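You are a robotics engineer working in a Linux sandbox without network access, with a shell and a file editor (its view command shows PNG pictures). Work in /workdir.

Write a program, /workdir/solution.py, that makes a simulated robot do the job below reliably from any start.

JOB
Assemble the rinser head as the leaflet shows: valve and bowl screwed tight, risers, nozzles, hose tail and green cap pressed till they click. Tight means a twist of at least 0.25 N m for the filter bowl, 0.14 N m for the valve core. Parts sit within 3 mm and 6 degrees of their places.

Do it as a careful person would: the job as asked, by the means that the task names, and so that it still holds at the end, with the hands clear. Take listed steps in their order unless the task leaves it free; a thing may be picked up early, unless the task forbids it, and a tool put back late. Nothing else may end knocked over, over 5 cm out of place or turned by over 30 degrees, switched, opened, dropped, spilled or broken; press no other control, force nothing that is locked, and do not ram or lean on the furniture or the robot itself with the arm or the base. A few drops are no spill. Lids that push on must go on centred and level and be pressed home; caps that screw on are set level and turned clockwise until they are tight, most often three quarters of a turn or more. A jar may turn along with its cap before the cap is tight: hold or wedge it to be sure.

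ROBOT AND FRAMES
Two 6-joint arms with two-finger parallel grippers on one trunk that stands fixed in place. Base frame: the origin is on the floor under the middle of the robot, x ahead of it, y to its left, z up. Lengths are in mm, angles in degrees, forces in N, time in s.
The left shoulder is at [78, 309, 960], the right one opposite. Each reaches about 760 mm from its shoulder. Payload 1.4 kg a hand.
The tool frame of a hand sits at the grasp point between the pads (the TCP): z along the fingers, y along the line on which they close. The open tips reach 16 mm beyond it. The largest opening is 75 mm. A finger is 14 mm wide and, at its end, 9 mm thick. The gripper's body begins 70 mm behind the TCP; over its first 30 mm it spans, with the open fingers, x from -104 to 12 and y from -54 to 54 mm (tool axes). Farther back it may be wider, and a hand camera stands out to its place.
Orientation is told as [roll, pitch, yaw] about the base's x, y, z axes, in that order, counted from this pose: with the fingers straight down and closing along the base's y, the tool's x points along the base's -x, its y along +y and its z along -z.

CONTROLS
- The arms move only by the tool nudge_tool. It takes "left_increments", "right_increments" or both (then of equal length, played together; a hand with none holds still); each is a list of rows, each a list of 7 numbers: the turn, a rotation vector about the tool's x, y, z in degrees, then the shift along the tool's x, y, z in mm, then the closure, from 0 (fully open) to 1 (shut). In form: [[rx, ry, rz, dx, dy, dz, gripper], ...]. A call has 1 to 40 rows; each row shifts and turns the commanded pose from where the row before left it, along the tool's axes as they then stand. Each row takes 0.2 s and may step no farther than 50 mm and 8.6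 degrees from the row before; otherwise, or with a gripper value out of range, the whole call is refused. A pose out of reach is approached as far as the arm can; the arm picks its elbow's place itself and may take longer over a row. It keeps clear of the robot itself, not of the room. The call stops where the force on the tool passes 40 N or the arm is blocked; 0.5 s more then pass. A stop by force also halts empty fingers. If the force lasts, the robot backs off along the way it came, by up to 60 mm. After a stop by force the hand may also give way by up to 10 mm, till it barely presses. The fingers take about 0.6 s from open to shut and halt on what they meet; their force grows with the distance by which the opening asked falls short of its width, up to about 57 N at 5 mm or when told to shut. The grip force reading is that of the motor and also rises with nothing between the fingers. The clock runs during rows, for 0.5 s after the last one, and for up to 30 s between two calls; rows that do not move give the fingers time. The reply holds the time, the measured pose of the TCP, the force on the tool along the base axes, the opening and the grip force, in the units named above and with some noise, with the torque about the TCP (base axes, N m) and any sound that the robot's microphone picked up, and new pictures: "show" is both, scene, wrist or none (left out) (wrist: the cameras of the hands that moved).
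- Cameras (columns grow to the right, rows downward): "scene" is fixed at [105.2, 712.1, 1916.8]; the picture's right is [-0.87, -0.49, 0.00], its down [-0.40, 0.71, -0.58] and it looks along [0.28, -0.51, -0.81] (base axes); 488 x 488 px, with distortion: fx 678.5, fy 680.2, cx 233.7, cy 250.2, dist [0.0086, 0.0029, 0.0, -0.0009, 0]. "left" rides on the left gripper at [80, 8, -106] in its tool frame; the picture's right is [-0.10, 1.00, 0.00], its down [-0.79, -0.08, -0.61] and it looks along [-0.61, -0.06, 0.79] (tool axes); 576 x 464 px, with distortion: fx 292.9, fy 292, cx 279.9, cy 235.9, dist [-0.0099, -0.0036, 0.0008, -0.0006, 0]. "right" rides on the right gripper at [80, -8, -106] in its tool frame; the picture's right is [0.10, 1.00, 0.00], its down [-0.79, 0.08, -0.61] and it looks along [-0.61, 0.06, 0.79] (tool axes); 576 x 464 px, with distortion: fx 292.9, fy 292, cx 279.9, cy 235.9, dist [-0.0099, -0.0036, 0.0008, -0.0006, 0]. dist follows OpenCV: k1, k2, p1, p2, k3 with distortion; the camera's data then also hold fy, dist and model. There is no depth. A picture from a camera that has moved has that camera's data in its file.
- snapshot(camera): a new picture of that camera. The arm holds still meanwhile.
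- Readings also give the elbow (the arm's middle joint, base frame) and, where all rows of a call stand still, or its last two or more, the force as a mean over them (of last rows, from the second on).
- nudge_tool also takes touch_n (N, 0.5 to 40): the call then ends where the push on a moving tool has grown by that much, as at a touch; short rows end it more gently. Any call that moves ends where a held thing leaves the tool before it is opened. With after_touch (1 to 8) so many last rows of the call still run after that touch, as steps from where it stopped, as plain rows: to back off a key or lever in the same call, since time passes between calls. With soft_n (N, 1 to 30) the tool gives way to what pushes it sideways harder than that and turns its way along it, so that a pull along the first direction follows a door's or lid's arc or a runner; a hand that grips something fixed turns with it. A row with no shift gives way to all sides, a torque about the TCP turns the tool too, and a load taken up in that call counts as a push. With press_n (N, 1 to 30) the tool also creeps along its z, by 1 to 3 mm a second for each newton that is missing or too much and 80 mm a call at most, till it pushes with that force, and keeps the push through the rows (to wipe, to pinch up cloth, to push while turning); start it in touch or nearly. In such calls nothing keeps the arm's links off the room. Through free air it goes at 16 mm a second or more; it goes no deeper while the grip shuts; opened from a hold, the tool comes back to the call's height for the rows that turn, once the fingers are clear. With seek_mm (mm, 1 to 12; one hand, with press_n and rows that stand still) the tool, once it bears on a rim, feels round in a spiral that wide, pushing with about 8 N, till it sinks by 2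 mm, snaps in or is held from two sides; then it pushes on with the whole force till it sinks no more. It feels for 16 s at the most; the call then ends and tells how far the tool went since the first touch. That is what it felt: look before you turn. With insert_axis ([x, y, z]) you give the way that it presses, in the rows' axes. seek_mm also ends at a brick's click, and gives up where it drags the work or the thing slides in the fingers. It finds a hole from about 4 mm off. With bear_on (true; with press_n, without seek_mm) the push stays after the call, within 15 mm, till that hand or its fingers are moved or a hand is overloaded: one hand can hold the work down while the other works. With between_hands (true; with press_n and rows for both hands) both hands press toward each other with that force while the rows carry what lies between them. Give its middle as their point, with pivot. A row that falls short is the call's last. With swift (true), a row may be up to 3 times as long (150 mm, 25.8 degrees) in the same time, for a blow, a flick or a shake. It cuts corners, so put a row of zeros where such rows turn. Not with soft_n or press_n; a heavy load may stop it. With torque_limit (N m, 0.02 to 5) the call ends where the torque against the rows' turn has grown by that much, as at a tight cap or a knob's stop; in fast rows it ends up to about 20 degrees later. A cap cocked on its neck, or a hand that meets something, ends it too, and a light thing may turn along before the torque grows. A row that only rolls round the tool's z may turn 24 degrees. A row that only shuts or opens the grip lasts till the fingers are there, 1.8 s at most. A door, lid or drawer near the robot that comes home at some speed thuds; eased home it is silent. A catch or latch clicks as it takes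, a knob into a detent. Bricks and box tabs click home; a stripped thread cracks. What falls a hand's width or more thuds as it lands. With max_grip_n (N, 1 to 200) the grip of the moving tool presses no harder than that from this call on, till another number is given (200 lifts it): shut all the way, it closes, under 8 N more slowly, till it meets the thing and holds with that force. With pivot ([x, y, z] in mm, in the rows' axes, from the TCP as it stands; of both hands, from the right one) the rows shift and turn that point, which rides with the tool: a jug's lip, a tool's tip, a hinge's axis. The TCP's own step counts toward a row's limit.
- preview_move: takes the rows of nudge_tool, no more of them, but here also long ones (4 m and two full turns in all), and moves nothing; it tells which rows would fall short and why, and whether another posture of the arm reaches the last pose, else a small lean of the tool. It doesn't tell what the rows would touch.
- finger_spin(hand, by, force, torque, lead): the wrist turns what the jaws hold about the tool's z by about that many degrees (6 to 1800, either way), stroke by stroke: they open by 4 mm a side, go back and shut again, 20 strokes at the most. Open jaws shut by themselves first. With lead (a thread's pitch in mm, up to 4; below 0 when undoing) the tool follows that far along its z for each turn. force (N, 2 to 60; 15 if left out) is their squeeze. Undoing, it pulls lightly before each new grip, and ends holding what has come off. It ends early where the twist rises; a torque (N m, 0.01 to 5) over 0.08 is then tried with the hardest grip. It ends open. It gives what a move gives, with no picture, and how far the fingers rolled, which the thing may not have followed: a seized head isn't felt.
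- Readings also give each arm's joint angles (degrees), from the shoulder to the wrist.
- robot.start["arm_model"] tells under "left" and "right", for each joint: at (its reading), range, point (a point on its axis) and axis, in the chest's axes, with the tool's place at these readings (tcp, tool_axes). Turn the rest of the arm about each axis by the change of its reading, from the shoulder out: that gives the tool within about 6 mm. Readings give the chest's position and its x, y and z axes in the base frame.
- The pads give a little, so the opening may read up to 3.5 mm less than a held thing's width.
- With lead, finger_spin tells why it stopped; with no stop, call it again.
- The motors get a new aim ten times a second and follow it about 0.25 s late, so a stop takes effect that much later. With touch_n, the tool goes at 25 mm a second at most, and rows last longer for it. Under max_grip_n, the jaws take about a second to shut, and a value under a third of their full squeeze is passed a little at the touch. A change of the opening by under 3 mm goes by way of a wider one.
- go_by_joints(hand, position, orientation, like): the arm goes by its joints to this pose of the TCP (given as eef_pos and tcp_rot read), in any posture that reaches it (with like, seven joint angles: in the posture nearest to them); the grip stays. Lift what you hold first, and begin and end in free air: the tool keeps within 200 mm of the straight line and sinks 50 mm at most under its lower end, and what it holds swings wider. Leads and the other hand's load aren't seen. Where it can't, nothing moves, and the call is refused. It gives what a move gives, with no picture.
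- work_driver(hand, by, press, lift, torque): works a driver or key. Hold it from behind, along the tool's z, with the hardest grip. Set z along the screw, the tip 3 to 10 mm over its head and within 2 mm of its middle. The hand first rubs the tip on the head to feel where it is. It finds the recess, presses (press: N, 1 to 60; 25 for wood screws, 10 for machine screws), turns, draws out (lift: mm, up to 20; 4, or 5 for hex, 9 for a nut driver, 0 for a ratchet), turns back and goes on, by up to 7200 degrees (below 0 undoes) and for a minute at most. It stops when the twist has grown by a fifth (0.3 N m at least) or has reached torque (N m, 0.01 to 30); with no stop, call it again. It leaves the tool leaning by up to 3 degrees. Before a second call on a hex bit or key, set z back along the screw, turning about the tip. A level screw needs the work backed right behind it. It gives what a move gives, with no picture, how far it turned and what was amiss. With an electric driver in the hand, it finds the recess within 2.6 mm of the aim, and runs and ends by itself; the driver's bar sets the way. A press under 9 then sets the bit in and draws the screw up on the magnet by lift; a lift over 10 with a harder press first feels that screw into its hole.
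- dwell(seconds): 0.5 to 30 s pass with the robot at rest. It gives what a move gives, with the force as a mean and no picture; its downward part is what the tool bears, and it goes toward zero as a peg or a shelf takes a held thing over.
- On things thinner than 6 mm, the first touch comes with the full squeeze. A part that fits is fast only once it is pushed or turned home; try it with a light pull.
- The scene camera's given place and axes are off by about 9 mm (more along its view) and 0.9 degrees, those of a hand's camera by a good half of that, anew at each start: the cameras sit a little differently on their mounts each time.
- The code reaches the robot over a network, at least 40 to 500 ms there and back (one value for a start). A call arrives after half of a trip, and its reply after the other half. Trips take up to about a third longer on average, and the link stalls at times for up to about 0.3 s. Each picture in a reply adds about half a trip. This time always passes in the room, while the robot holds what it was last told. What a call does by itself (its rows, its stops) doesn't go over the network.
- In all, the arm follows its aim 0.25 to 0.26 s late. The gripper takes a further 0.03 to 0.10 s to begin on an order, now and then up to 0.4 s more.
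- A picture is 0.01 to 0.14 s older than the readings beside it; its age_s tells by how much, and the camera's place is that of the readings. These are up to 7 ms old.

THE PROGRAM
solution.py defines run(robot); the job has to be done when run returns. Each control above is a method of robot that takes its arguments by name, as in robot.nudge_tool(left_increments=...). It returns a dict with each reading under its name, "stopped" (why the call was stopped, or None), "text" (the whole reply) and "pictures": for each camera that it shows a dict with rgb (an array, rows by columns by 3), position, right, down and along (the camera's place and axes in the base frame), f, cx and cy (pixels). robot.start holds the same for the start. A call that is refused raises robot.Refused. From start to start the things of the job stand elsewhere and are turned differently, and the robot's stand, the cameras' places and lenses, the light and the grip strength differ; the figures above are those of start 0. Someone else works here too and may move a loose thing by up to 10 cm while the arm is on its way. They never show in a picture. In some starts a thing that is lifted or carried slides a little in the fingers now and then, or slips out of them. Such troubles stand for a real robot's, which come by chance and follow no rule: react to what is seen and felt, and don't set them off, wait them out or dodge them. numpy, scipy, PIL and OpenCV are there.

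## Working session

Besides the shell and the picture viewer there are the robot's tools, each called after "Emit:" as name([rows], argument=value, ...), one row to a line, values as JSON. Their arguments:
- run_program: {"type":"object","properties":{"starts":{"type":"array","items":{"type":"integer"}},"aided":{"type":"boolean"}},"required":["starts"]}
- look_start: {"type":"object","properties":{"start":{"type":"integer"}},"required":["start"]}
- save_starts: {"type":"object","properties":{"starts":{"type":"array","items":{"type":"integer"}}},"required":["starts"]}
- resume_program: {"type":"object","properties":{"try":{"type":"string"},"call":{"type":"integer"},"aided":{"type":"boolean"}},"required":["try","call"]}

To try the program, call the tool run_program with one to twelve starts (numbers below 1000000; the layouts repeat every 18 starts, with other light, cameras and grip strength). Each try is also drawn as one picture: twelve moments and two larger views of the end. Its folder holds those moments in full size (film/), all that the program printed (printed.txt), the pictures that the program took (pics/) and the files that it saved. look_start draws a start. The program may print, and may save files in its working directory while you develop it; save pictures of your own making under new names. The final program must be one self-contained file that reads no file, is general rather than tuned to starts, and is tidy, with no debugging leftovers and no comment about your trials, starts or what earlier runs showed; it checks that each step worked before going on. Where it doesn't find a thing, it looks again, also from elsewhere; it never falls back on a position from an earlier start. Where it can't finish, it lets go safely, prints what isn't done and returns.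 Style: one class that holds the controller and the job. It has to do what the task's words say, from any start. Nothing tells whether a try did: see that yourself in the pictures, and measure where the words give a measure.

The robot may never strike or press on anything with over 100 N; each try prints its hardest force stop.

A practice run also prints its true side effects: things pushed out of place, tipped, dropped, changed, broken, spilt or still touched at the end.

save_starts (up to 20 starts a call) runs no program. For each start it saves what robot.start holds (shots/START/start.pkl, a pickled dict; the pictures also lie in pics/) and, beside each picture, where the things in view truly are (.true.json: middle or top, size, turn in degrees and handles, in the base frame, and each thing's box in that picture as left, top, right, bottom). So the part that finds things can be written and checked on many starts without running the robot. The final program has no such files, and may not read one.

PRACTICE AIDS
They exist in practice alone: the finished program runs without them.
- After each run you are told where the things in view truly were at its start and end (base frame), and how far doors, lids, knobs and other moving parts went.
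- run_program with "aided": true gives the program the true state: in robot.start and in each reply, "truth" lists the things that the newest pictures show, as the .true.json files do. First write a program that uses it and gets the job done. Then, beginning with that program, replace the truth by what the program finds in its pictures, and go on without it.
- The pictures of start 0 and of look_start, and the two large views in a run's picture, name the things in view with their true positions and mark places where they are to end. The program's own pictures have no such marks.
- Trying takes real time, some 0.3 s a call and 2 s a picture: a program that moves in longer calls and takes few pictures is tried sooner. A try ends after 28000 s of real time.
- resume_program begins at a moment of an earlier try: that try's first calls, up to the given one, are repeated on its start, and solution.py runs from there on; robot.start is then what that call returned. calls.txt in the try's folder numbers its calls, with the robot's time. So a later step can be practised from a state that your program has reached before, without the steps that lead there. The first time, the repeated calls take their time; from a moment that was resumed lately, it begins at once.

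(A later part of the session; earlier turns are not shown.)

```bash
cd /workdir; export OMP_NUM_THREADS=1 OPENBLAS_NUM_THREADS=1; grep -n "" runs/032_start19/log.txt | grep -v "stroke \|arrive\|^.*\[.*heard" | awk -F: '$1>0' | tail -75 | cut -c1-200; echo ------; tail -70 runs/032_start27/log.txt | cut -c1-200
```

```text
290:  bearings True [-0.8 -0.9  0.5]
307:  bearings False [0. 0. 0.]
308:SETBACK the manifold is not where it was | advance tighten face_manifold t 1725.7
309:CHECKPOINT step 9 call 1008
310:  bearings True [ 0.1 -1.5  0.4]
311:MOVE core left to [454.  -4. 740.] -38 > -38 cost 19 t 1732.2
312:  bearings False [0. 0. 0.]
313:  ## track core err [-0.2 -1.6 -0.8] tilt 0.0/0 yaw 124.0  [ 0.1 -2.1 -1. ] same
315:  ## held core err [ 1.5 -2.5 -1.3] tilt 2.7/3 yaw 123.0  d [-0.3 -0.1  1.1 -0.4] q 0.70 s 0.69
316:  ## held core err [-0.3 -2.5  1.3] tilt 1.2/0 yaw 174.0  d [ 0.8 -0.  -0.6  0.6] q 0.63 s 0.55
317:  bearings True [-1.3  3.1  0.1]
318:LOOKOVER
319:  bearings True [ 0.4 -1.8  0.3]
320:  bearings True [ 0.  -0.3 -0.1]
321:  bearings True [ 0.   0.2 -2.3]
322:  bearings True [-0.2 -0.1 -0.1]
323:MOVE core right final -8 > -8 cost 8 t 1803.5
324:  bearings True [ 0.3 -4.7 -1.5]
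325:  ## track core err [-1.1 -1.7 -0.1] tilt 0.0/0 yaw 174.0  [ 2.  -0.7 -0.1] same
327:  ## held core err [-0.4 -1.8 -0.6] tilt 1.0/1 yaw 175.0  d [-1.   0.1  0.5 -0.1] q 0.47 s 0.40
328:  ## held core err [ 0.4  3.  -0.8] tilt 0.6/0 yaw 165.0 [-24.9 -32.9  29.4] d [-0.1  0.1  0.3  0.1] q 0.61 s 0.53
329:  bearings True [-0.2 -3.2  0.4]
330:  ## held core err [-0.8  0.6 -0.3] tilt 1.0/1 yaw 164.0 [-21.8 -34.8  13.4] d [ 0.1  0.1 -0.1 -0. ] q 0.65 s 0.59
331:  bearings True [ 0.  -0.6  0.7]
332:  TRY core True n 3 [-0.5 -0.7 4.] [0.5 -0.2 0.2] low 6:[0.2 -2. -6.5] press 8.0 [0.5 -2.8 0.8] clicks 6
333:  bearings True [-0.3  0.2  0.1]
334:  ## FITTED core err [-1.  -0.1  0. ] tilt 0.0/0 yaw 164.0 [-21.8 -34.8  -4.6] rise 0.8 clicks 6
335:STROKE right 216 lean 15.0 [-2.85  0.   33.63]
336:  bearings True [-0.7 -1.5  0.4]
349:  bearings True [ 0.3 -1.3 -0.1]
350:  ## GAP riser err [-0.4 -0.   0. ] tilt 0.0/0 yaw 165.0 [-59.7  46.9 -12.6]
351:SETBACK a fitted part does not show | advance tighten face_manifold t 2078.1
352:CHECKPOINT step 10 call 1199
353:INSPECT riser
354:  bearings True [ 0.2 -2.1  0.7]
355:  ## FITTED riser err [-0.4 -0.   0. ] tilt 0.0/0 yaw 165.0 [-59.7  46.9 -12.6] rise None clicks 6
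356:  bearings True [-0.3 -2.   1.4]
357:  ## FITTED riser err [-0.4 -0.   0. ] tilt 0.0/0 yaw 165.0 [-59.7  46.9 -12.6] rise None clicks 6
358:  bearings True [-0.1 -1.4 -0.3]
359:  ## FITTED riser err [-0.4 -0.   0. ] tilt 0.0/0 yaw 165.0 [-59.7  46.9 -12.6] rise None clicks 6
360:LOOKFOR riser [ 461.64 -251.04  782.  ]
361:  bearings True [ 0.9 -2.   0.1]
362:  bearings True [-0.4 -2.   1.5]
363:  bearings True [-0.1 -1.1 -0. ]
364:INSPECT riser
365:  bearings True [-0.1 -2.3  0.2]
366:  ## FITTED riser err [-0.4 -0.   0. ] tilt 0.0/0 yaw 165.0 [-59.7  46.9 -12.6] rise None clicks 6
367:  bearings True [-0.3 -2.4  1.3]
368:  ## FITTED riser err [-0.4 -0.   0. ] tilt 0.0/0 yaw 165.0 [-59.7  46.9 -12.6] rise None clicks 6
369:  bearings True [-0.1 -1.3 -0.4]
370:  ## FITTED riser err [-0.4 -0.   0. ] tilt 0.0/0 yaw 165.0 [-59.7  46.9 -12.6] rise None clicks 6
371:LOOKFOR riser None
372:  bearings True [ 0.5 -1.6  1.3]
373:  bearings True [-0.6 -1.9  0.9]
374:  bearings True [-0.1 -0.1  0.6]
375:  bearings True [-0.6 -1.3  0.4]
376:  bearings True [0.2 0.6 2.1]
377:  bearings True [-1.1 -0.8  2.4]
378:  bearings True [ 0.4 -1.5  0.4]
379:  bearings True [-0.8 -1.1 -0.5]
380:  bearings True [ 0.1 -2.2 -0.8]
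381:  bearings True [ 0.7 -1.2 -0.8]
382:  bearings True [-1.2 -0.1  0.8]
383:  bearings True [-3.1 -3.7 -0.5]
384:  bearings True [-1.6 -1.8 -0.2]
385:  bearings True [-3.6 -3.4  0.4]
386:  bearings True [ 0.4 -1.6  0.4]
387:  bearings True [-1.1 -2.4 -0.3]
388:  bearings True [-5.1 -4.5  0.6]
389:  bearings True [-3.9 -4.   0.6]
390:  bearings True [-4.7 -4.8  0.6]
391:  bearings True [-2.2 -3.7  1. ]
392:SETBACK a riser is nowhere to be seen | advance t 2327.7
393:ABORT t 2327.7
394:cpu 344 rss 270
------
  ## track riser err [  90.1 -174.3  -34.5] tilt 90.0/180 yaw -155.0 [-60.3  46.  -11.6] [-4.2  1.9  0.9] same
  arrive 1 [0.5 0.5 2.3]
SETBACK the fingers missed the riser | advance pick grip t 405.5
MOVE riser right to [491.  17. 748.] -12 > -8 cost 40 t 405.5
  bearings False [0. 0. 0.]
  ## track riser err [  90.1 -174.3  -34.5] tilt 90.0/180 yaw -155.0 [-60.3  46.  -11.6] [0. 0. 0.] LOST
SETBACK the riser does not show where it was | advance pick t 414.8
LOOKFOR riser [ 614.13 -444.3   748.54]
  bearings True [ 1.8  1.4 -0.4]
INSPECT riser
  bearings True [-0.   0.9  0.5]
  ## FITTED riser err [-58.7 107.   -1. ] tilt 0.0/180 yaw -155.0 [-60.3  46.  -11.6] rise None clicks 1
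  bearings True [ 0.  -0.4  0.1]
  ## FITTED riser err [-58.7 107.   -1. ] tilt 0.0/180 yaw -155.0 [-60.3  46.  -11.6] rise None clicks 1
  bearings True [-0.6 -0.3  0.4]
  ## FITTED riser err [-58.7 107.   -1. ] tilt 0.0/180 yaw -155.0 [-60.3  46.  -11.6] rise None clicks 1
LOOKFOR riser None
  bearings True [0.5 1.5 0.9]
  bearings True [ 0.8  1.1 -0. ]
  bearings True [-0.2  2.  -0.1]
  bearings True [-0.9  0.8  0.3]
  bearings True [0.2 2.8 0.7]
  ## found riser err [  85.2 -161.3  -22.6] tilt 92.6/180 yaw -155.0 [-60.3  46.  -11.6]
MOVE riser right to [412. 140. 766.] -41 > 53 cost 31 t 479.6
  lookout 12 60
  bearings False [0. 0. 0.]
  ## track riser err [  85.2 -161.3  -22.6] tilt 92.6/180 yaw -155.0 [-60.3  46.  -11.6] [0. 0. 0.] LOST
SETBACK the riser does not show where it was | advance pick t 492.1
LOOKFOR riser [ 609.22 -431.28  760.39]
  bearings True [ 1.6  1.8 -0.2]
  ## found riser err [  94.  -174.7  -35.4] tilt 90.0/180 yaw -155.0 [-60.3  46.  -11.6]
MOVE riser right to [491. -25. 748.] -10 > 0 cost 46 t 497.8
  bearings False [0. 0. 0.]
  ## track riser err [  94.  -174.7  -35.4] tilt 90.0/180 yaw -155.0 [-60.3  46.  -11.6] [0. 0. 0.] LOST
SETBACK the riser does not show where it was | advance pick t 508.4
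LOOKFOR riser [ 617.97 -444.75  747.62]
  bearings True [ 2.5  2.5 -0.7]
INSPECT riser
  bearings True [0.1 0.6 0.5]
  ## FITTED riser err [-58.7 107.   -1. ] tilt 0.0/180 yaw -155.0 [-60.3  46.  -11.6] rise None clicks 1
  bearings True [ 0.2 -0.2  0.1]
  ## FITTED riser err [-58.7 107.   -1. ] tilt 0.0/180 yaw -155.0 [-60.3  46.  -11.6] rise None clicks 1
  bearings True [-0.8 -0.2  0.4]
  ## FITTED riser err [-58.7 107.   -1. ] tilt 0.0/180 yaw -155.0 [-60.3  46.  -11.6] rise None clicks 1
LOOKFOR riser None
  bearings True [0.7 1.1 0.9]
  bearings True [0.3 1.4 0. ]
  bearings True [0.1 1.9 0. ]
  bearings True [-0.8  0.8  0.5]
  bearings True [0.2 2.6 0.6]
  bearings True [-0.9  0.3  1.2]
  ## found riser err [  88.2 -163.3  -26.5] tilt 75.0/180 yaw -155.0 [-60.3  46.  -11.6]
MOVE riser right to [454.  -4. 740.] 23 > -53 cost 24 t 585.3
  bearings False [0. 0. 0.]
  ## track riser err [  88.2 -163.3  -26.5] tilt 75.0/180 yaw -155.0 [-60.3  46.  -11.6] [0. 0. 0.] LOST
SETBACK the riser does not show where it was | advance pick t 611.5
LOOKFOR riser [ 612.2  -433.3   756.47]
  bearings True [ 1.7  1.8 -0.3]
  ## found riser err [  93.9 -176.2  -35.2] tilt 90.0/180 yaw -155.0 [-60.3  46.  -11.6]
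MOVE riser right to [491.  17. 748.] -30 > -0 cost 48 t 618.7
  bearings False [0. 0. 0.]
  ## track riser err [  90.5 -173.9  -34.8] tilt 90.0/180 yaw -155.0 [-60.3  46.  -11.6] [-3.4  2.3  0.4] same
  arrive 1 [0.1 0.1 0.3]
SETBACK the fingers missed the riser | advance pick grip t 637.2
MOVE riser right to [491. -25. 748.] -10 > 0 cost 53 t 637.2
  bearings False [0. 0. 0.]
  ## track riser err [  93.5 -171.9  -34.8] tilt 90.0/180 yaw -156.0 [-59.2  46.2 -11.6] [0. 0. 0.] LOST
SETBACK the riser does not show where it was | advance pick t 646.9
ABORT t 646.9
cpu 233 rss 270
```

```bash
cd /workdir; export OMP_NUM_THREADS=1 OPENBLAS_NUM_THREADS=1; head -45 runs/032_start27/log.txt | cut -c1-200; ls runs/032_start27/my | head -40; ls runs/032_start27; cat src/e_find.py src/d_calib.py
```

```text
FOUND 13 [('riser', 90), ('riser', 90)]
CHECKPOINT survey call 49
MOVE riser left to [491.  17. 748.] -0 > 0 cost 38 t 102.8
  bearings True [ 1.  -1.7  0.5]
  ## track riser err [ 0.   0.6 -1.2] tilt 90.0/90 yaw 90.0  [ 0.9  0.2 -0.3] same
  arrive 1 [-0.3 0.7 1.7]
  ## held riser err [-0.1  0.2 -1.2] tilt 90.3/91 yaw 91.0  d [-0.5 -0.1  0.4  1.1] q 0.75 s 1.40
  ## held riser err [-1.5 -2.   1. ] tilt 90.9/91 yaw -44.0  d [0.3 0.  2.2 1.5] q 0.73 s 1.14
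  bearings True [ 2.3  3.2 -0.6]
MOVE riser left to [454.  -4. 740.] 30 > -60 cost 25 t 146.4
  bearings True [4.6 3.  2. ]
  ## track riser err [ 0.9 -1.   0.6] tilt 90.0/90 yaw -46.0  [-0.4 -0.4  0.6] same
SETBACK the left hand's fingers met something | advance pick arrive arrive t 174.6
MOVE riser left to [454.  -4. 740.] -45 > 45 cost 24 t 174.6
  lookout 12 60
  bearings True [ 1.6  2.  -0.3]
  ## track riser err [ 0.9 -0.9  0.8] tilt 90.0/90 yaw -46.0  [0.  0.1 0.2] same
  arrive 3 [0. -0.8 1.7]
  ## held riser err [0.6 0.4 0.7] tilt 88.6/91 yaw -45.0  d [0.7 0.2 0.3 0.8] q 0.60 s 1.28
  ## held riser err [-3.6 -3.4 -1.9] tilt 1.0/179 yaw 175.0  d [ 0.6 -0.3 -0.1 -0.4] q 0.92 s 1.57
  bearings True [4.  5.8 0.7]
MOVE riser right final -0 > 0 cost 7 t 224.0
  bearings True [ 1.4 -2.1  1.1]
  ## track riser err [-0.2  2.1  0.7] tilt 0.0/180 yaw 175.0  [-0.2  1.9  0.7] same
  arrive 1 [-0.4 0.1 2.1]
  ## held riser err [-0.1  0.9  1.2] tilt 0.2/180 yaw 175.0  d [-0.1  0.2 -0.3 -0.2] q 0.94 s 1.85
  ## held riser err [ 1.3  2.2 -2.4] tilt 0.3/179 yaw -155.0 [-58.9  46.4  26.4] d [-0.  -0.   0.   0.1] q 0.90 s 1.57
  bearings True [-0.5  0.3  0.9]
  ## held riser err [ 0.6  2.2 -0.4] tilt 0.4/179 yaw -155.0 [-59.9  44.6  12.4] d [ 0.  -0.  -0.1 -0. ] q 0.87 s 1.71
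  bearings True [ 0.3  0.3 -0.3]
  TRY riser True n 2 [0.2 0.3 6.5] [-0. -0.4 -0.1] low 16:[0.1  1. -15.] clicks 0
[155] 274.6 drive<push r2  F=[-3.0, -0.1, 4.2] g=14.7/54.1 heard: snap
   low 16:[0.1  1. -15.] press 5.5 [0. -0.5 -1.6] clicks 1 / 1
  bearings True [ 0.1 -1.  -0.2]
  ## FITTED riser err [ 0.6  2.7 -1. ] tilt 0.0/180 yaw -155.0 [-60.3  46.  -11.6] rise -0.6 clicks 1
CHECKPOINT step 0 call 160
SETBACK no grasp reaches the riser | advance next_move next_move t 280.7
LOOKFOR riser [690.11  85.23 748.45]
  bearings False [0. 0. 0.]
INSPECT riser
  bearings True [0.1 0.5 0.5]
  ## FITTED riser err [-58.7 107.   -1. ] tilt 0.0/180 yaw -155.0 [-60.3  46.  -11.6] rise None clicks 1
  bearings True [ 0.4 -0.4  0.2]
  ## FITTED riser err [-58.7 107.   -1. ] tilt 0.0/180 yaw -155.0 [-60.3  46.  -11.6] rise None clicks 1
  bearings True [-0.3 -0.2  0.3]
0054_look_riser.jpg
0054_look_riser.pkl
0062_held_riser.jpg
0062_held_riser.pkl
0065_held_riser.jpg
0065_held_riser.pkl
0077_look_riser.jpg
0077_look_riser.pkl
0099_look_riser.jpg
0099_look_riser.pkl
0111_held_riser.jpg
0111_held_riser.pkl
0114_held_riser.jpg
0114_held_riser.pkl
0129_look_riser.jpg
0129_look_riser.pkl
0137_held_riser.jpg
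0137_held_riser.pkl
0140_held_riser.jpg
0140_held_riser.pkl
0143_held_riser.jpg
0143_held_riser.pkl
0159_fitted_riser.jpg
0159_fitted_riser.pkl
0166_fitted_riser.jpg
0166_fitted_riser.pkl
0169_fitted_riser.jpg
0169_fitted_riser.pkl
0172_fitted_riser.jpg
0172_fitted_riser.pkl
0193_look_riser.jpg
0193_look_riser.pkl
0199_look_riser.jpg
0199_look_riser.pkl
0209_look_riser.jpg
0209_look_riser.pkl
0215_fitted_riser.jpg
0215_fitted_riser.pkl
0218_fitted_riser.jpg
0218_fitted_riser.pkl
calls.pkl
calls.txt
film
film.png
log.txt
my
pics
printed.txt
solution.py
    # ------------------------------------------------------------ finding the parts

    def things(self, but=()):
        return [thing for thing in [*self.landmarks.values(), *self.parts] if all(thing is not b for b in but)]

    def loose(self):
        return [part for part in self.parts if part.seat is None]

    def fitted(self):
        return [part for part in self.parts if part.seat is not None]

    def far_side(self):
        """How far ahead the bench is known to be clear of the leaflet's stand."""
        return max([FAR_SIDE, *(apply(part.pose, CORNERS[part.kind])[:, 0].max() + 12 for part in self.loose())])

    def floor_under(self, points):
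        """Height of the table, the board or the manifold under each point."""
        floor = np.full(points.shape[:-1], TABLE)
        for thing in self.landmarks.values():
            local = apply(inv(thing.pose), points)
            for solid in (s for s in SHAPES[thing.kind] if s.radii is None):
                over = (np.abs(local - solid.middle)[..., :2] < solid.half[:2] - 1).all(-1)
                floor = np.where(over, np.maximum(floor, TABLE + solid.middle[2] + solid.half[2]), floor)
        return floor

    def rested(self, kind, poses):
        """The poses, raised or lowered till the part touches what is beneath it, though not by its very rim."""
        points = CORNERS[kind] @ np.swapaxes(poses[..., :3, :3], -1, -2) + poses[..., None, :3, 3]
        outward = (points - points.mean(-2, keepdims=True)) * [1, 1, 0]
        points, poses = points - unit(outward) * np.minimum(norm(outward, axis=-1, keepdims=True), 3.5), poses.copy()
        poses[..., 2, 3] += (self.floor_under(points) - points[..., 2]).max(-1)
        return poses

    def likely_spots(self, kind, views, count, near, within):
        """Places on the bench where the views agree on a part's colour, the likeliest first."""
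        cell = 4.0
        xs, ys = (np.arange(low + 8, high - 8, cell) for low, high in BENCH.T)
        if near is None:
            xs = xs[xs < FAR_SIDE]
        else:
            xs, ys = xs[np.abs(xs - near[0]) < within + 30], ys[np.abs(ys - near[1]) < within + 30]
        grid = np.stack(np.meshgrid(xs, ys, TABLE), -1)[:, :, 0]
        grid[..., 2] = self.floor_under(grid)
        votes = 0
        for height in {min(RADIUS[kind], HEIGHT[kind] / 2), HEIGHT[kind] / 2}:
            points, total, seen = grid + Z * height, 0, 0.5
            for view in views:
                pixels = pixels_of(view, points)
                weight = sample(view.bench, pixels, cv2.INTER_NEAREST) * (300 / norm(points - view.eye[:3, 3], axis=-1))
                total, seen = total + weight * share_of(view, COLOUR[KEY_COLOUR[kind]], pixels), seen + weight
            level = total / seen
            for thing in self.things():
                if thing.kind != "board":
                    level[distance_to(SHAPES[thing.kind], apply(inv(thing.pose), points)) < 4] = 0
            votes = np.maximum(votes, level)
        blur = (0.8 if kind == "seal" else 0.35) * SIZE[kind] / cell
        votes = cv2.GaussianBlur(votes ** 2, (0, 0), blur) - 0.8 * cv2.GaussianBlur(votes ** 2, (0, 0), 2.5 * blur)
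        peaks = (votes == cv2.dilate(votes, np.ones((5, 5)))) & (votes > 0.008) & (inland_at(self.inland, grid) > 3)
        if near is not None:
            peaks &= norm(grid[..., :2] - near[:2], axis=-1) < within
        return grid[peaks][np.argsort(-votes[peaks])[:count]]

    def best_views(self, views, point, count):
        """The views that show a point and its surroundings best."""
        def worth(view):
            pixels = pixels_of(view, point + 15 * ring(8))
            return sample(view.bench, pixels, cv2.INTER_NEAREST).mean() / norm(point - view.eye[:3, 3])

        return [view for view in sorted(views, key=worth, reverse=True)[:count] if worth(view) > 0]

    def refined(self, kind, pose, views, screens, lean=0.0):
        """A resting part fitted to its edges near a pose, free to lean by about so much."""
        def fitted(pose, reaches):
            for rounds in (reaches[:-2], reaches[-2:]):
                pose = pose if lean else self.rested(kind, pose)
                middle = apply(pose, Z * HEIGHT[kind] / 2)
                fit = fit_shape(SHAPES[kind], views, lambda x: frame(middle) @ twist(x) @ frame(-middle) @ pose,
                                [6, 6, 3 if lean else 1.2, lean + 0.01, lean + 0.01, 10], rounds, screens)
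                pose = fit.pose
            return rated(kind, fit, views, screens)

        fits = [fitted(pose, (9, 4, 3, 2, 1.5))]
        if kind in SHINY:
            middle, span = apply(pose, Z * HEIGHT[kind] / 2), np.arange(-9, 9.1, 1.2)
            places = np.array([frame(middle + [dx, dy, 0]) for dx in span for dy in span])
            rows = [places @ turn(Z * yaw) @ frame(-middle) @ pose for yaw in ((0,) if pose[2, 2] > 0.99 else (-9, 0, 9))]
            fits.append(fitted(np.concatenate(rows)[match_map(kind, rows, views, screens).argmax()], (3, 2, 1.5)))
        fit = max(fits, key=lambda fit: fit.score)
        score = fit.score + (0.4 * jet_shown(fit.pose, views) if kind == "nozzle" else 0)
        return Record(kind=kind, pose=fit.pose, seat=None, lost=False, net=fit.net, score=score)

    def screens_near(self, spot, size, but):
        return [thing for thing in self.things(but)
                if thing.kind != "board" and norm(middle_of(thing) - spot) < SIZE[thing.kind] + size + 60]

    def identify(self, kind, views, spot, but=(), tilts=None):
        """The pose near a spot in which a part of this kind suits the views best, or None."""
        views, screens = self.best_views(views, spot + Z * 10, 4), self.screens_near(spot, SIZE[kind], but)
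        steps = np.arange(-3, 4) * np.clip(SIZE[kind] / 8, 3, 6)
        places = np.array([frame(spot + [dx, dy, 0]) for dx in steps for dy in steps])
        tries = []
        for tilt in (tilts or TILTS[kind]) if views else ():
            yaws = range(0, 180, 6) if kind == "bar" else range(0, 360, 20) if tilt % 180 else (0,)
            for yaw in yaws[:len(yaws) // 2] if tilt == 90 and kind in BOTH_WAYS_UP else yaws:
                poses = self.rested(kind, places @ turn(Z * yaw) @ turn(Y * tilt) @ shift(z=-HEIGHT[kind] / 2))
                net = colour_match(kind, poses, views, screens)[0]
                tries.append((net.max(), tilt, poses[net.argmax()]))
        tries.sort(key=lambda attempt: -attempt[0])
        chosen = []
        for net, tilt, pose in tries:
            alike = [angle_between(pose[:3, 2], other[:3, 2]) for other_tilt, other in chosen if other_tilt == tilt]
            if net > 0.5 * tries[0][0] > 0 and len(alike) < 2 and min(alike, default=180) > 70:
                chosen.append((tilt, pose))
        fits = [self.refined(kind, pose, views, screens) for _, pose in chosen]
        most = max([fit.net for fit in fits] + [1])
        best = max(fits, key=lambda fit: fit.score + 0.5 * fit.net / most + 0.05 * fit.pose[2, 2], default=None)
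        if best and (tilts or kind != "seal"):
            leaning = self.refined(kind, best.pose, views, screens, 2.5 if kind == "bar" else 6)
            if leaning.score > best.score + 0.12 and angle_between(leaning.pose[:3, 2], best.pose[:3, 2]) > 1.5:
                return leaning
        return best

    def search(self, kind, views, count, near=None, within=np.inf, tilts=None):
        """Up to so many loose parts of a kind, apart from those already known."""
        fits, found, least = [], [], LEAST_SCORE.get(kind, 0.9)
        for spot in self.likely_spots(kind, views, count + (3 if tilts else 8), near, within):
            fits += [fit for fit in [self.identify(kind, views, spot, (), tilts)] if fit and fit.score > least]
            found = []
            for fit in sorted(fits, key=lambda fit: -fit.score):
                points = apply(fit.pose, SKIN[kind].points)
                others = [thing for thing in self.things() + found if thing.kind != "board"]
                if all(np.mean(distance_to(SHAPES[o.kind], apply(inv(o.pose), points)) < 1) < 0.12 for o in others):
                    found.append(fit)
            if sum(fit.score > least + 0.35 for fit in found) >= count:
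                break
        return found[:count]
# ---------------------------------------------------------------- the controller and the job

SIGHT_DOUBT = np.diag([0.15] * 3 + [0.003] * 3)


class RinserAssembly:
    """Finds the parts with the hand cameras and builds the rinser head from them."""

    def __init__(self, robot):
        self.robot, self.reading = robot, robot.start
        self.aim = {hand: self.tool_reading(hand) for hand in HANDS}
        self.gap = dict.fromkeys(HANDS, FULL_GAP)
        self.posture = {hand: self.joints(hand) for hand in HANDS}  # where the joints are meant to be
        self.sense = {hand: np.zeros(6) for hand in HANDS}  # the way that each joint last moved
        self.anchor = dict(self.posture)  # and where that took it
        self.bias = dict.fromkeys(HANDS, USUAL_BIAS)  # what the joints miss their aim by, hereabouts
        self.fix = dict.fromkeys(HANDS, np.eye(4))  # what the calibration is off by, hereabouts
        self.clicks = 0  # those heard to take, less those heard to let go
        self.excused = 0  # clicks that no pressing would bring
        self.shaken = self.checked = False  # whether what is built needs looking over; whether it has been, when done
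        self.held = dict.fromkeys(HANDS)
        self.goal, self.spoilt = dict(PARK), {hand: [] for hand in HANDS}  # poses aimed at; those that went badly
        self.error = {hand: np.zeros(15) for hand in HANDS}  # joint offsets, base shift, camera seat
        self.error_doubt, self.mount_seen, self.mount_told, self.cloth = {}, {}, {}, {}
        self.sightings, self.landmarks, self.parts = [], {}, []
        self.inland = None  # a map of how far each spot lies inside the table's edge

    # ------------------------------------------------------------ calibration

    def tool_reading(self, hand):
        axes = Rotation.from_euler("xyz", self.reading[hand + "_tcp_rot"], degrees=True).as_matrix()
        return frame(self.reading[hand + "_eef_pos"], axes @ FINGERS_DOWN)

    def joints(self, hand):
        return np.delete(np.array(self.reading[hand + "_joint angles"], float), 2)

    def links(self, hand):
        return bent(self.joints(hand), inverse(hand, self.aim[hand]) - self.joints(hand))

    def tool(self, hand):
        """Where the tool truly is."""
        rounding = inv(forward(hand, self.joints(hand))) @ self.tool_reading(hand)
        return self.fix[hand] @ true_forward(hand, self.links(hand), self.error[hand]) @ rounding

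    def mount(self, hand):
        return self.mount_told[hand] @ twist(self.error[hand][9:])

    def raw_view(self, hand):
        picture = self.reading["pictures"][hand]
        left, _, right = np.linalg.svd(np.array([picture["right"], picture["down"], picture["along"]], float).T)
        told = frame(picture["position"], left @ right)
        return Record(hand=hand, rgb=np.ascontiguousarray(picture["rgb"]), dist=picture["dist"], q=self.links(hand),
                      focal=np.array([picture["f"], picture["fy"]]), centre=np.array([picture["cx"], picture["cy"]]),
                      gap=self.reading[hand + "_finger_gap"], on_tool=inv(self.tool_reading(hand)) @ told,
                      on_arm=inv(forward(hand, self.joints(hand))) @ told)

    def eye_of(self, view, change=np.zeros(15)):
        error = self.error[view.hand] + change
        return self.fix[view.hand] @ true_forward(view.hand, view.q, error) @ view.on_arm @ twist(error[9:])

    def eye_doubt(self, view):
        """Covariances of the camera's pose: from the arm's unknown error, and from the play of its joints."""
        back = inv(self.eye_of(view))
        slopes = slopes_of(lambda change: untwist(back @ self.eye_of(view, change)), 15)[1]
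        play = slopes[:, :6] * JOINT_PLAY
        return slopes @ self.error_doubt[view.hand] @ slopes.T, play @ play.T + SIGHT_DOUBT

    def develop(self, view):
        """Adds to a raw view the camera's true pose, the hand's outline and the colours."""
        view.eye, view.clear = self.eye_of(view), clear_of_gripper(view, self.mount(view.hand))
        cloth, usual = cloth_colour(view), self.cloth[view.hand]
        exposure = 0 if cloth is None or np.ptp(cloth - usual) > 0.06 else np.clip((cloth - usual).mean(), -0.4, 0.4)
        view.colours, view.edges = colour_shares(view.rgb, usual + exposure), edge_field(view.rgb)
        view.bench = over_bench(view, self.inland, FAR_SIDE + 3 * (self.far_side() - FAR_SIDE))
        return view

    def know_camera(self, views):
        """Learns a hand camera's seat and colour cast from its first raw views."""
        hand, first = views[0].hand, views[0].on_tool
        self.mount_told[hand] = first @ twist(np.mean([untwist(inv(first) @ view.on_tool) for view in views], 0))
        self.mount_seen[hand] = fit_mount(views, self.mount_told[hand])
        self.error[hand][9:] = self.mount_seen[hand][0]
        for view in views:
            view.eye, view.clear = self.eye_of(view), clear_of_gripper(view, self.mount(hand))
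        self.cloth[hand] = np.median([c for c in map(cloth_colour, views) if c is not None], 0)
        self.adjust()

    def adjust(self):
        """One least-squares step for both arms' errors and the landmarks' poses, from all sightings."""
        size = 15 * len(HANDS) + 3 * len(LANDMARKS)
        information, pull = np.eye(size) * 1e-4, np.zeros(size)
        for k, hand in enumerate(HANDS):
            arm, seat = slice(15 * k, 15 * k + 9), slice(15 * k + 9, 15 * k + 15)
            seen, weight = self.mount_seen.get(hand, (np.zeros(6), np.eye(6)))
            information[arm, arm] += error_prior(hand)
            information[seat, seat] += weight
            pull[arm] -= error_prior(hand) @ self.error[hand][:9]
            pull[seat] -= weight @ (self.error[hand][9:] - seen)
        for sighting in self.sightings:
            def miss(change):
                pose = self.landmarks[sighting.kind].pose @ planar(*change[15:17], 0, change[17])
                return untwist(inv(self.eye_of(sighting.view, change[:15])) @ pose @ inv(sighting.pose))

            now, slopes = slopes_of(miss, 18)
            play = slopes[:, :6] * JOINT_PLAY
            weight = inv(sighting.doubt + play @ play.T + SIGHT_DOUBT)
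            if sighting.weighed:
                weight /= max(1, now @ weight @ now / 12)
            sighting.weighed = True
            index = np.r_[15 * HANDS.index(sighting.view.hand) + np.arange(15),
                          30 + 3 * LANDMARKS.index(sighting.kind) + np.arange(3)]
            information[np.ix_(index, index)] += slopes.T @ weight @ slopes
            pull[index] -= slopes.T @ weight @ now
        doubt = inv(information)
        step = doubt @ pull
        for k, hand in enumerate(HANDS):
            mine = slice(15 * k, 15 * k + 15)
            self.error[hand], self.error_doubt[hand] = self.error[hand] + step[mine], doubt[mine, mine]
        for kind, (x, y, yaw) in zip(LANDMARKS, step[30:].reshape(-1, 3)):
            if kind in self.landmarks:
                self.landmarks[kind].pose = self.landmarks[kind].pose @ planar(x, y, 0, yaw)

    def sight(self, shape, view, guess, doubt, reaches, screens=()):
        """Measures a landmark's full pose from one view, whose own pose has that doubt."""
        return fit_shape(shape, [view], lambda x: view.eye @ twist(x) @ inv(view.eye) @ guess,
                         doubt, reaches, screens)

    def add_sighting(self, kind, view):
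        """Looks for a landmark in a view, and improves the calibration if it shows well."""
        view.eye, known = self.eye_of(view), self.landmarks.get(kind)
        doubt = 4 * sum(self.eye_doubt(view))
        if known and np.trace(doubt[3:, 3:]) < 4:
            guesses = [known.pose]
        else:
            guesses = search_flat(kind, view, known and known.pose)
        guesses = [pose for pose in guesses if marks_shown(kind, view, pose) >= 4]
        doubt = doubt + np.diag([9, 9, 9, 0.1, 0.1, 0.1])
        fits = [(self.sight(SHAPES[kind], view, pose, doubt, (14, 7, 4, 3, 2)), pose) for pose in guesses]
        if not fits:
            return
        fit, guess = max(fits, key=lambda pair: pair[0].matched)
        fit = self.sight(SHAPES[kind], view, fit.pose, [20, 20, 20, 4, 4, 4], (1.5, 1.5))
        if fit.matched > 60 and fit.quality > 0.45:
            self.landmarks.setdefault(kind, Record(kind=kind, pose=guess, lost=False))
            self.sightings.append(Record(view=view, kind=kind, pose=inv(view.eye) @ fit.pose, doubt=fit.doubt,
                                         weighed=False))
            self.adjust()

    def calibrate(self, views):
        """Finds the manifold and the board in the views and learns from them where the hands truly are."""
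        def coverage(pair):
            slab = SHAPES[pair[0]][0]
            share = plan_view(pair[1], slab.colour, TABLE + slab.middle[2] + slab.half[2], 8.0)[1]
            return cv2.blur(share, (33, 33)).max() / slab.half[0] / slab.half[1]

        for kind, view in sorted(itertools.product(LANDMARKS, views), key=coverage, reverse=True):
            self.add_sighting(kind, view)
        self.adjust()
        for view in views:
            view.eye = self.eye_of(view)
            information, pull = inv(self.eye_doubt(view)[1]), np.zeros(6)
            for sighting in (s for s in self.sightings if s.view is view):
                weight = inv(sighting.doubt + SIGHT_DOUBT)
                information += weight
                pull += weight @ untwist(inv(view.eye) @ self.landmarks[sighting.kind].pose @ inv(sighting.pose))
            view.eye = view.eye @ twist(np.linalg.solve(information, pull))
        self.map_table(views)

    def map_table(self, views):
        """Maps the table's outline from where the views agree on the cloth."""
        cloth, seen = np.sum([plan_view(view, "cloth", TABLE, 4.0)[1:] for view in views], 0)
        cloth = cv2.morphologyEx(np.uint8(cloth > 0.75 * seen), cv2.MORPH_OPEN, np.ones((5, 5)))
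        table = cv2.fillConvexPoly(np.uint8(seen == 0), cv2.convexHull(cv2.findNonZero(cloth)), 1)
        self.inland = 4 * cv2.distanceTransform(table, cv2.DIST_L2, 3)
        for view in views:
            view.bench = over_bench(view, self.inland)
```

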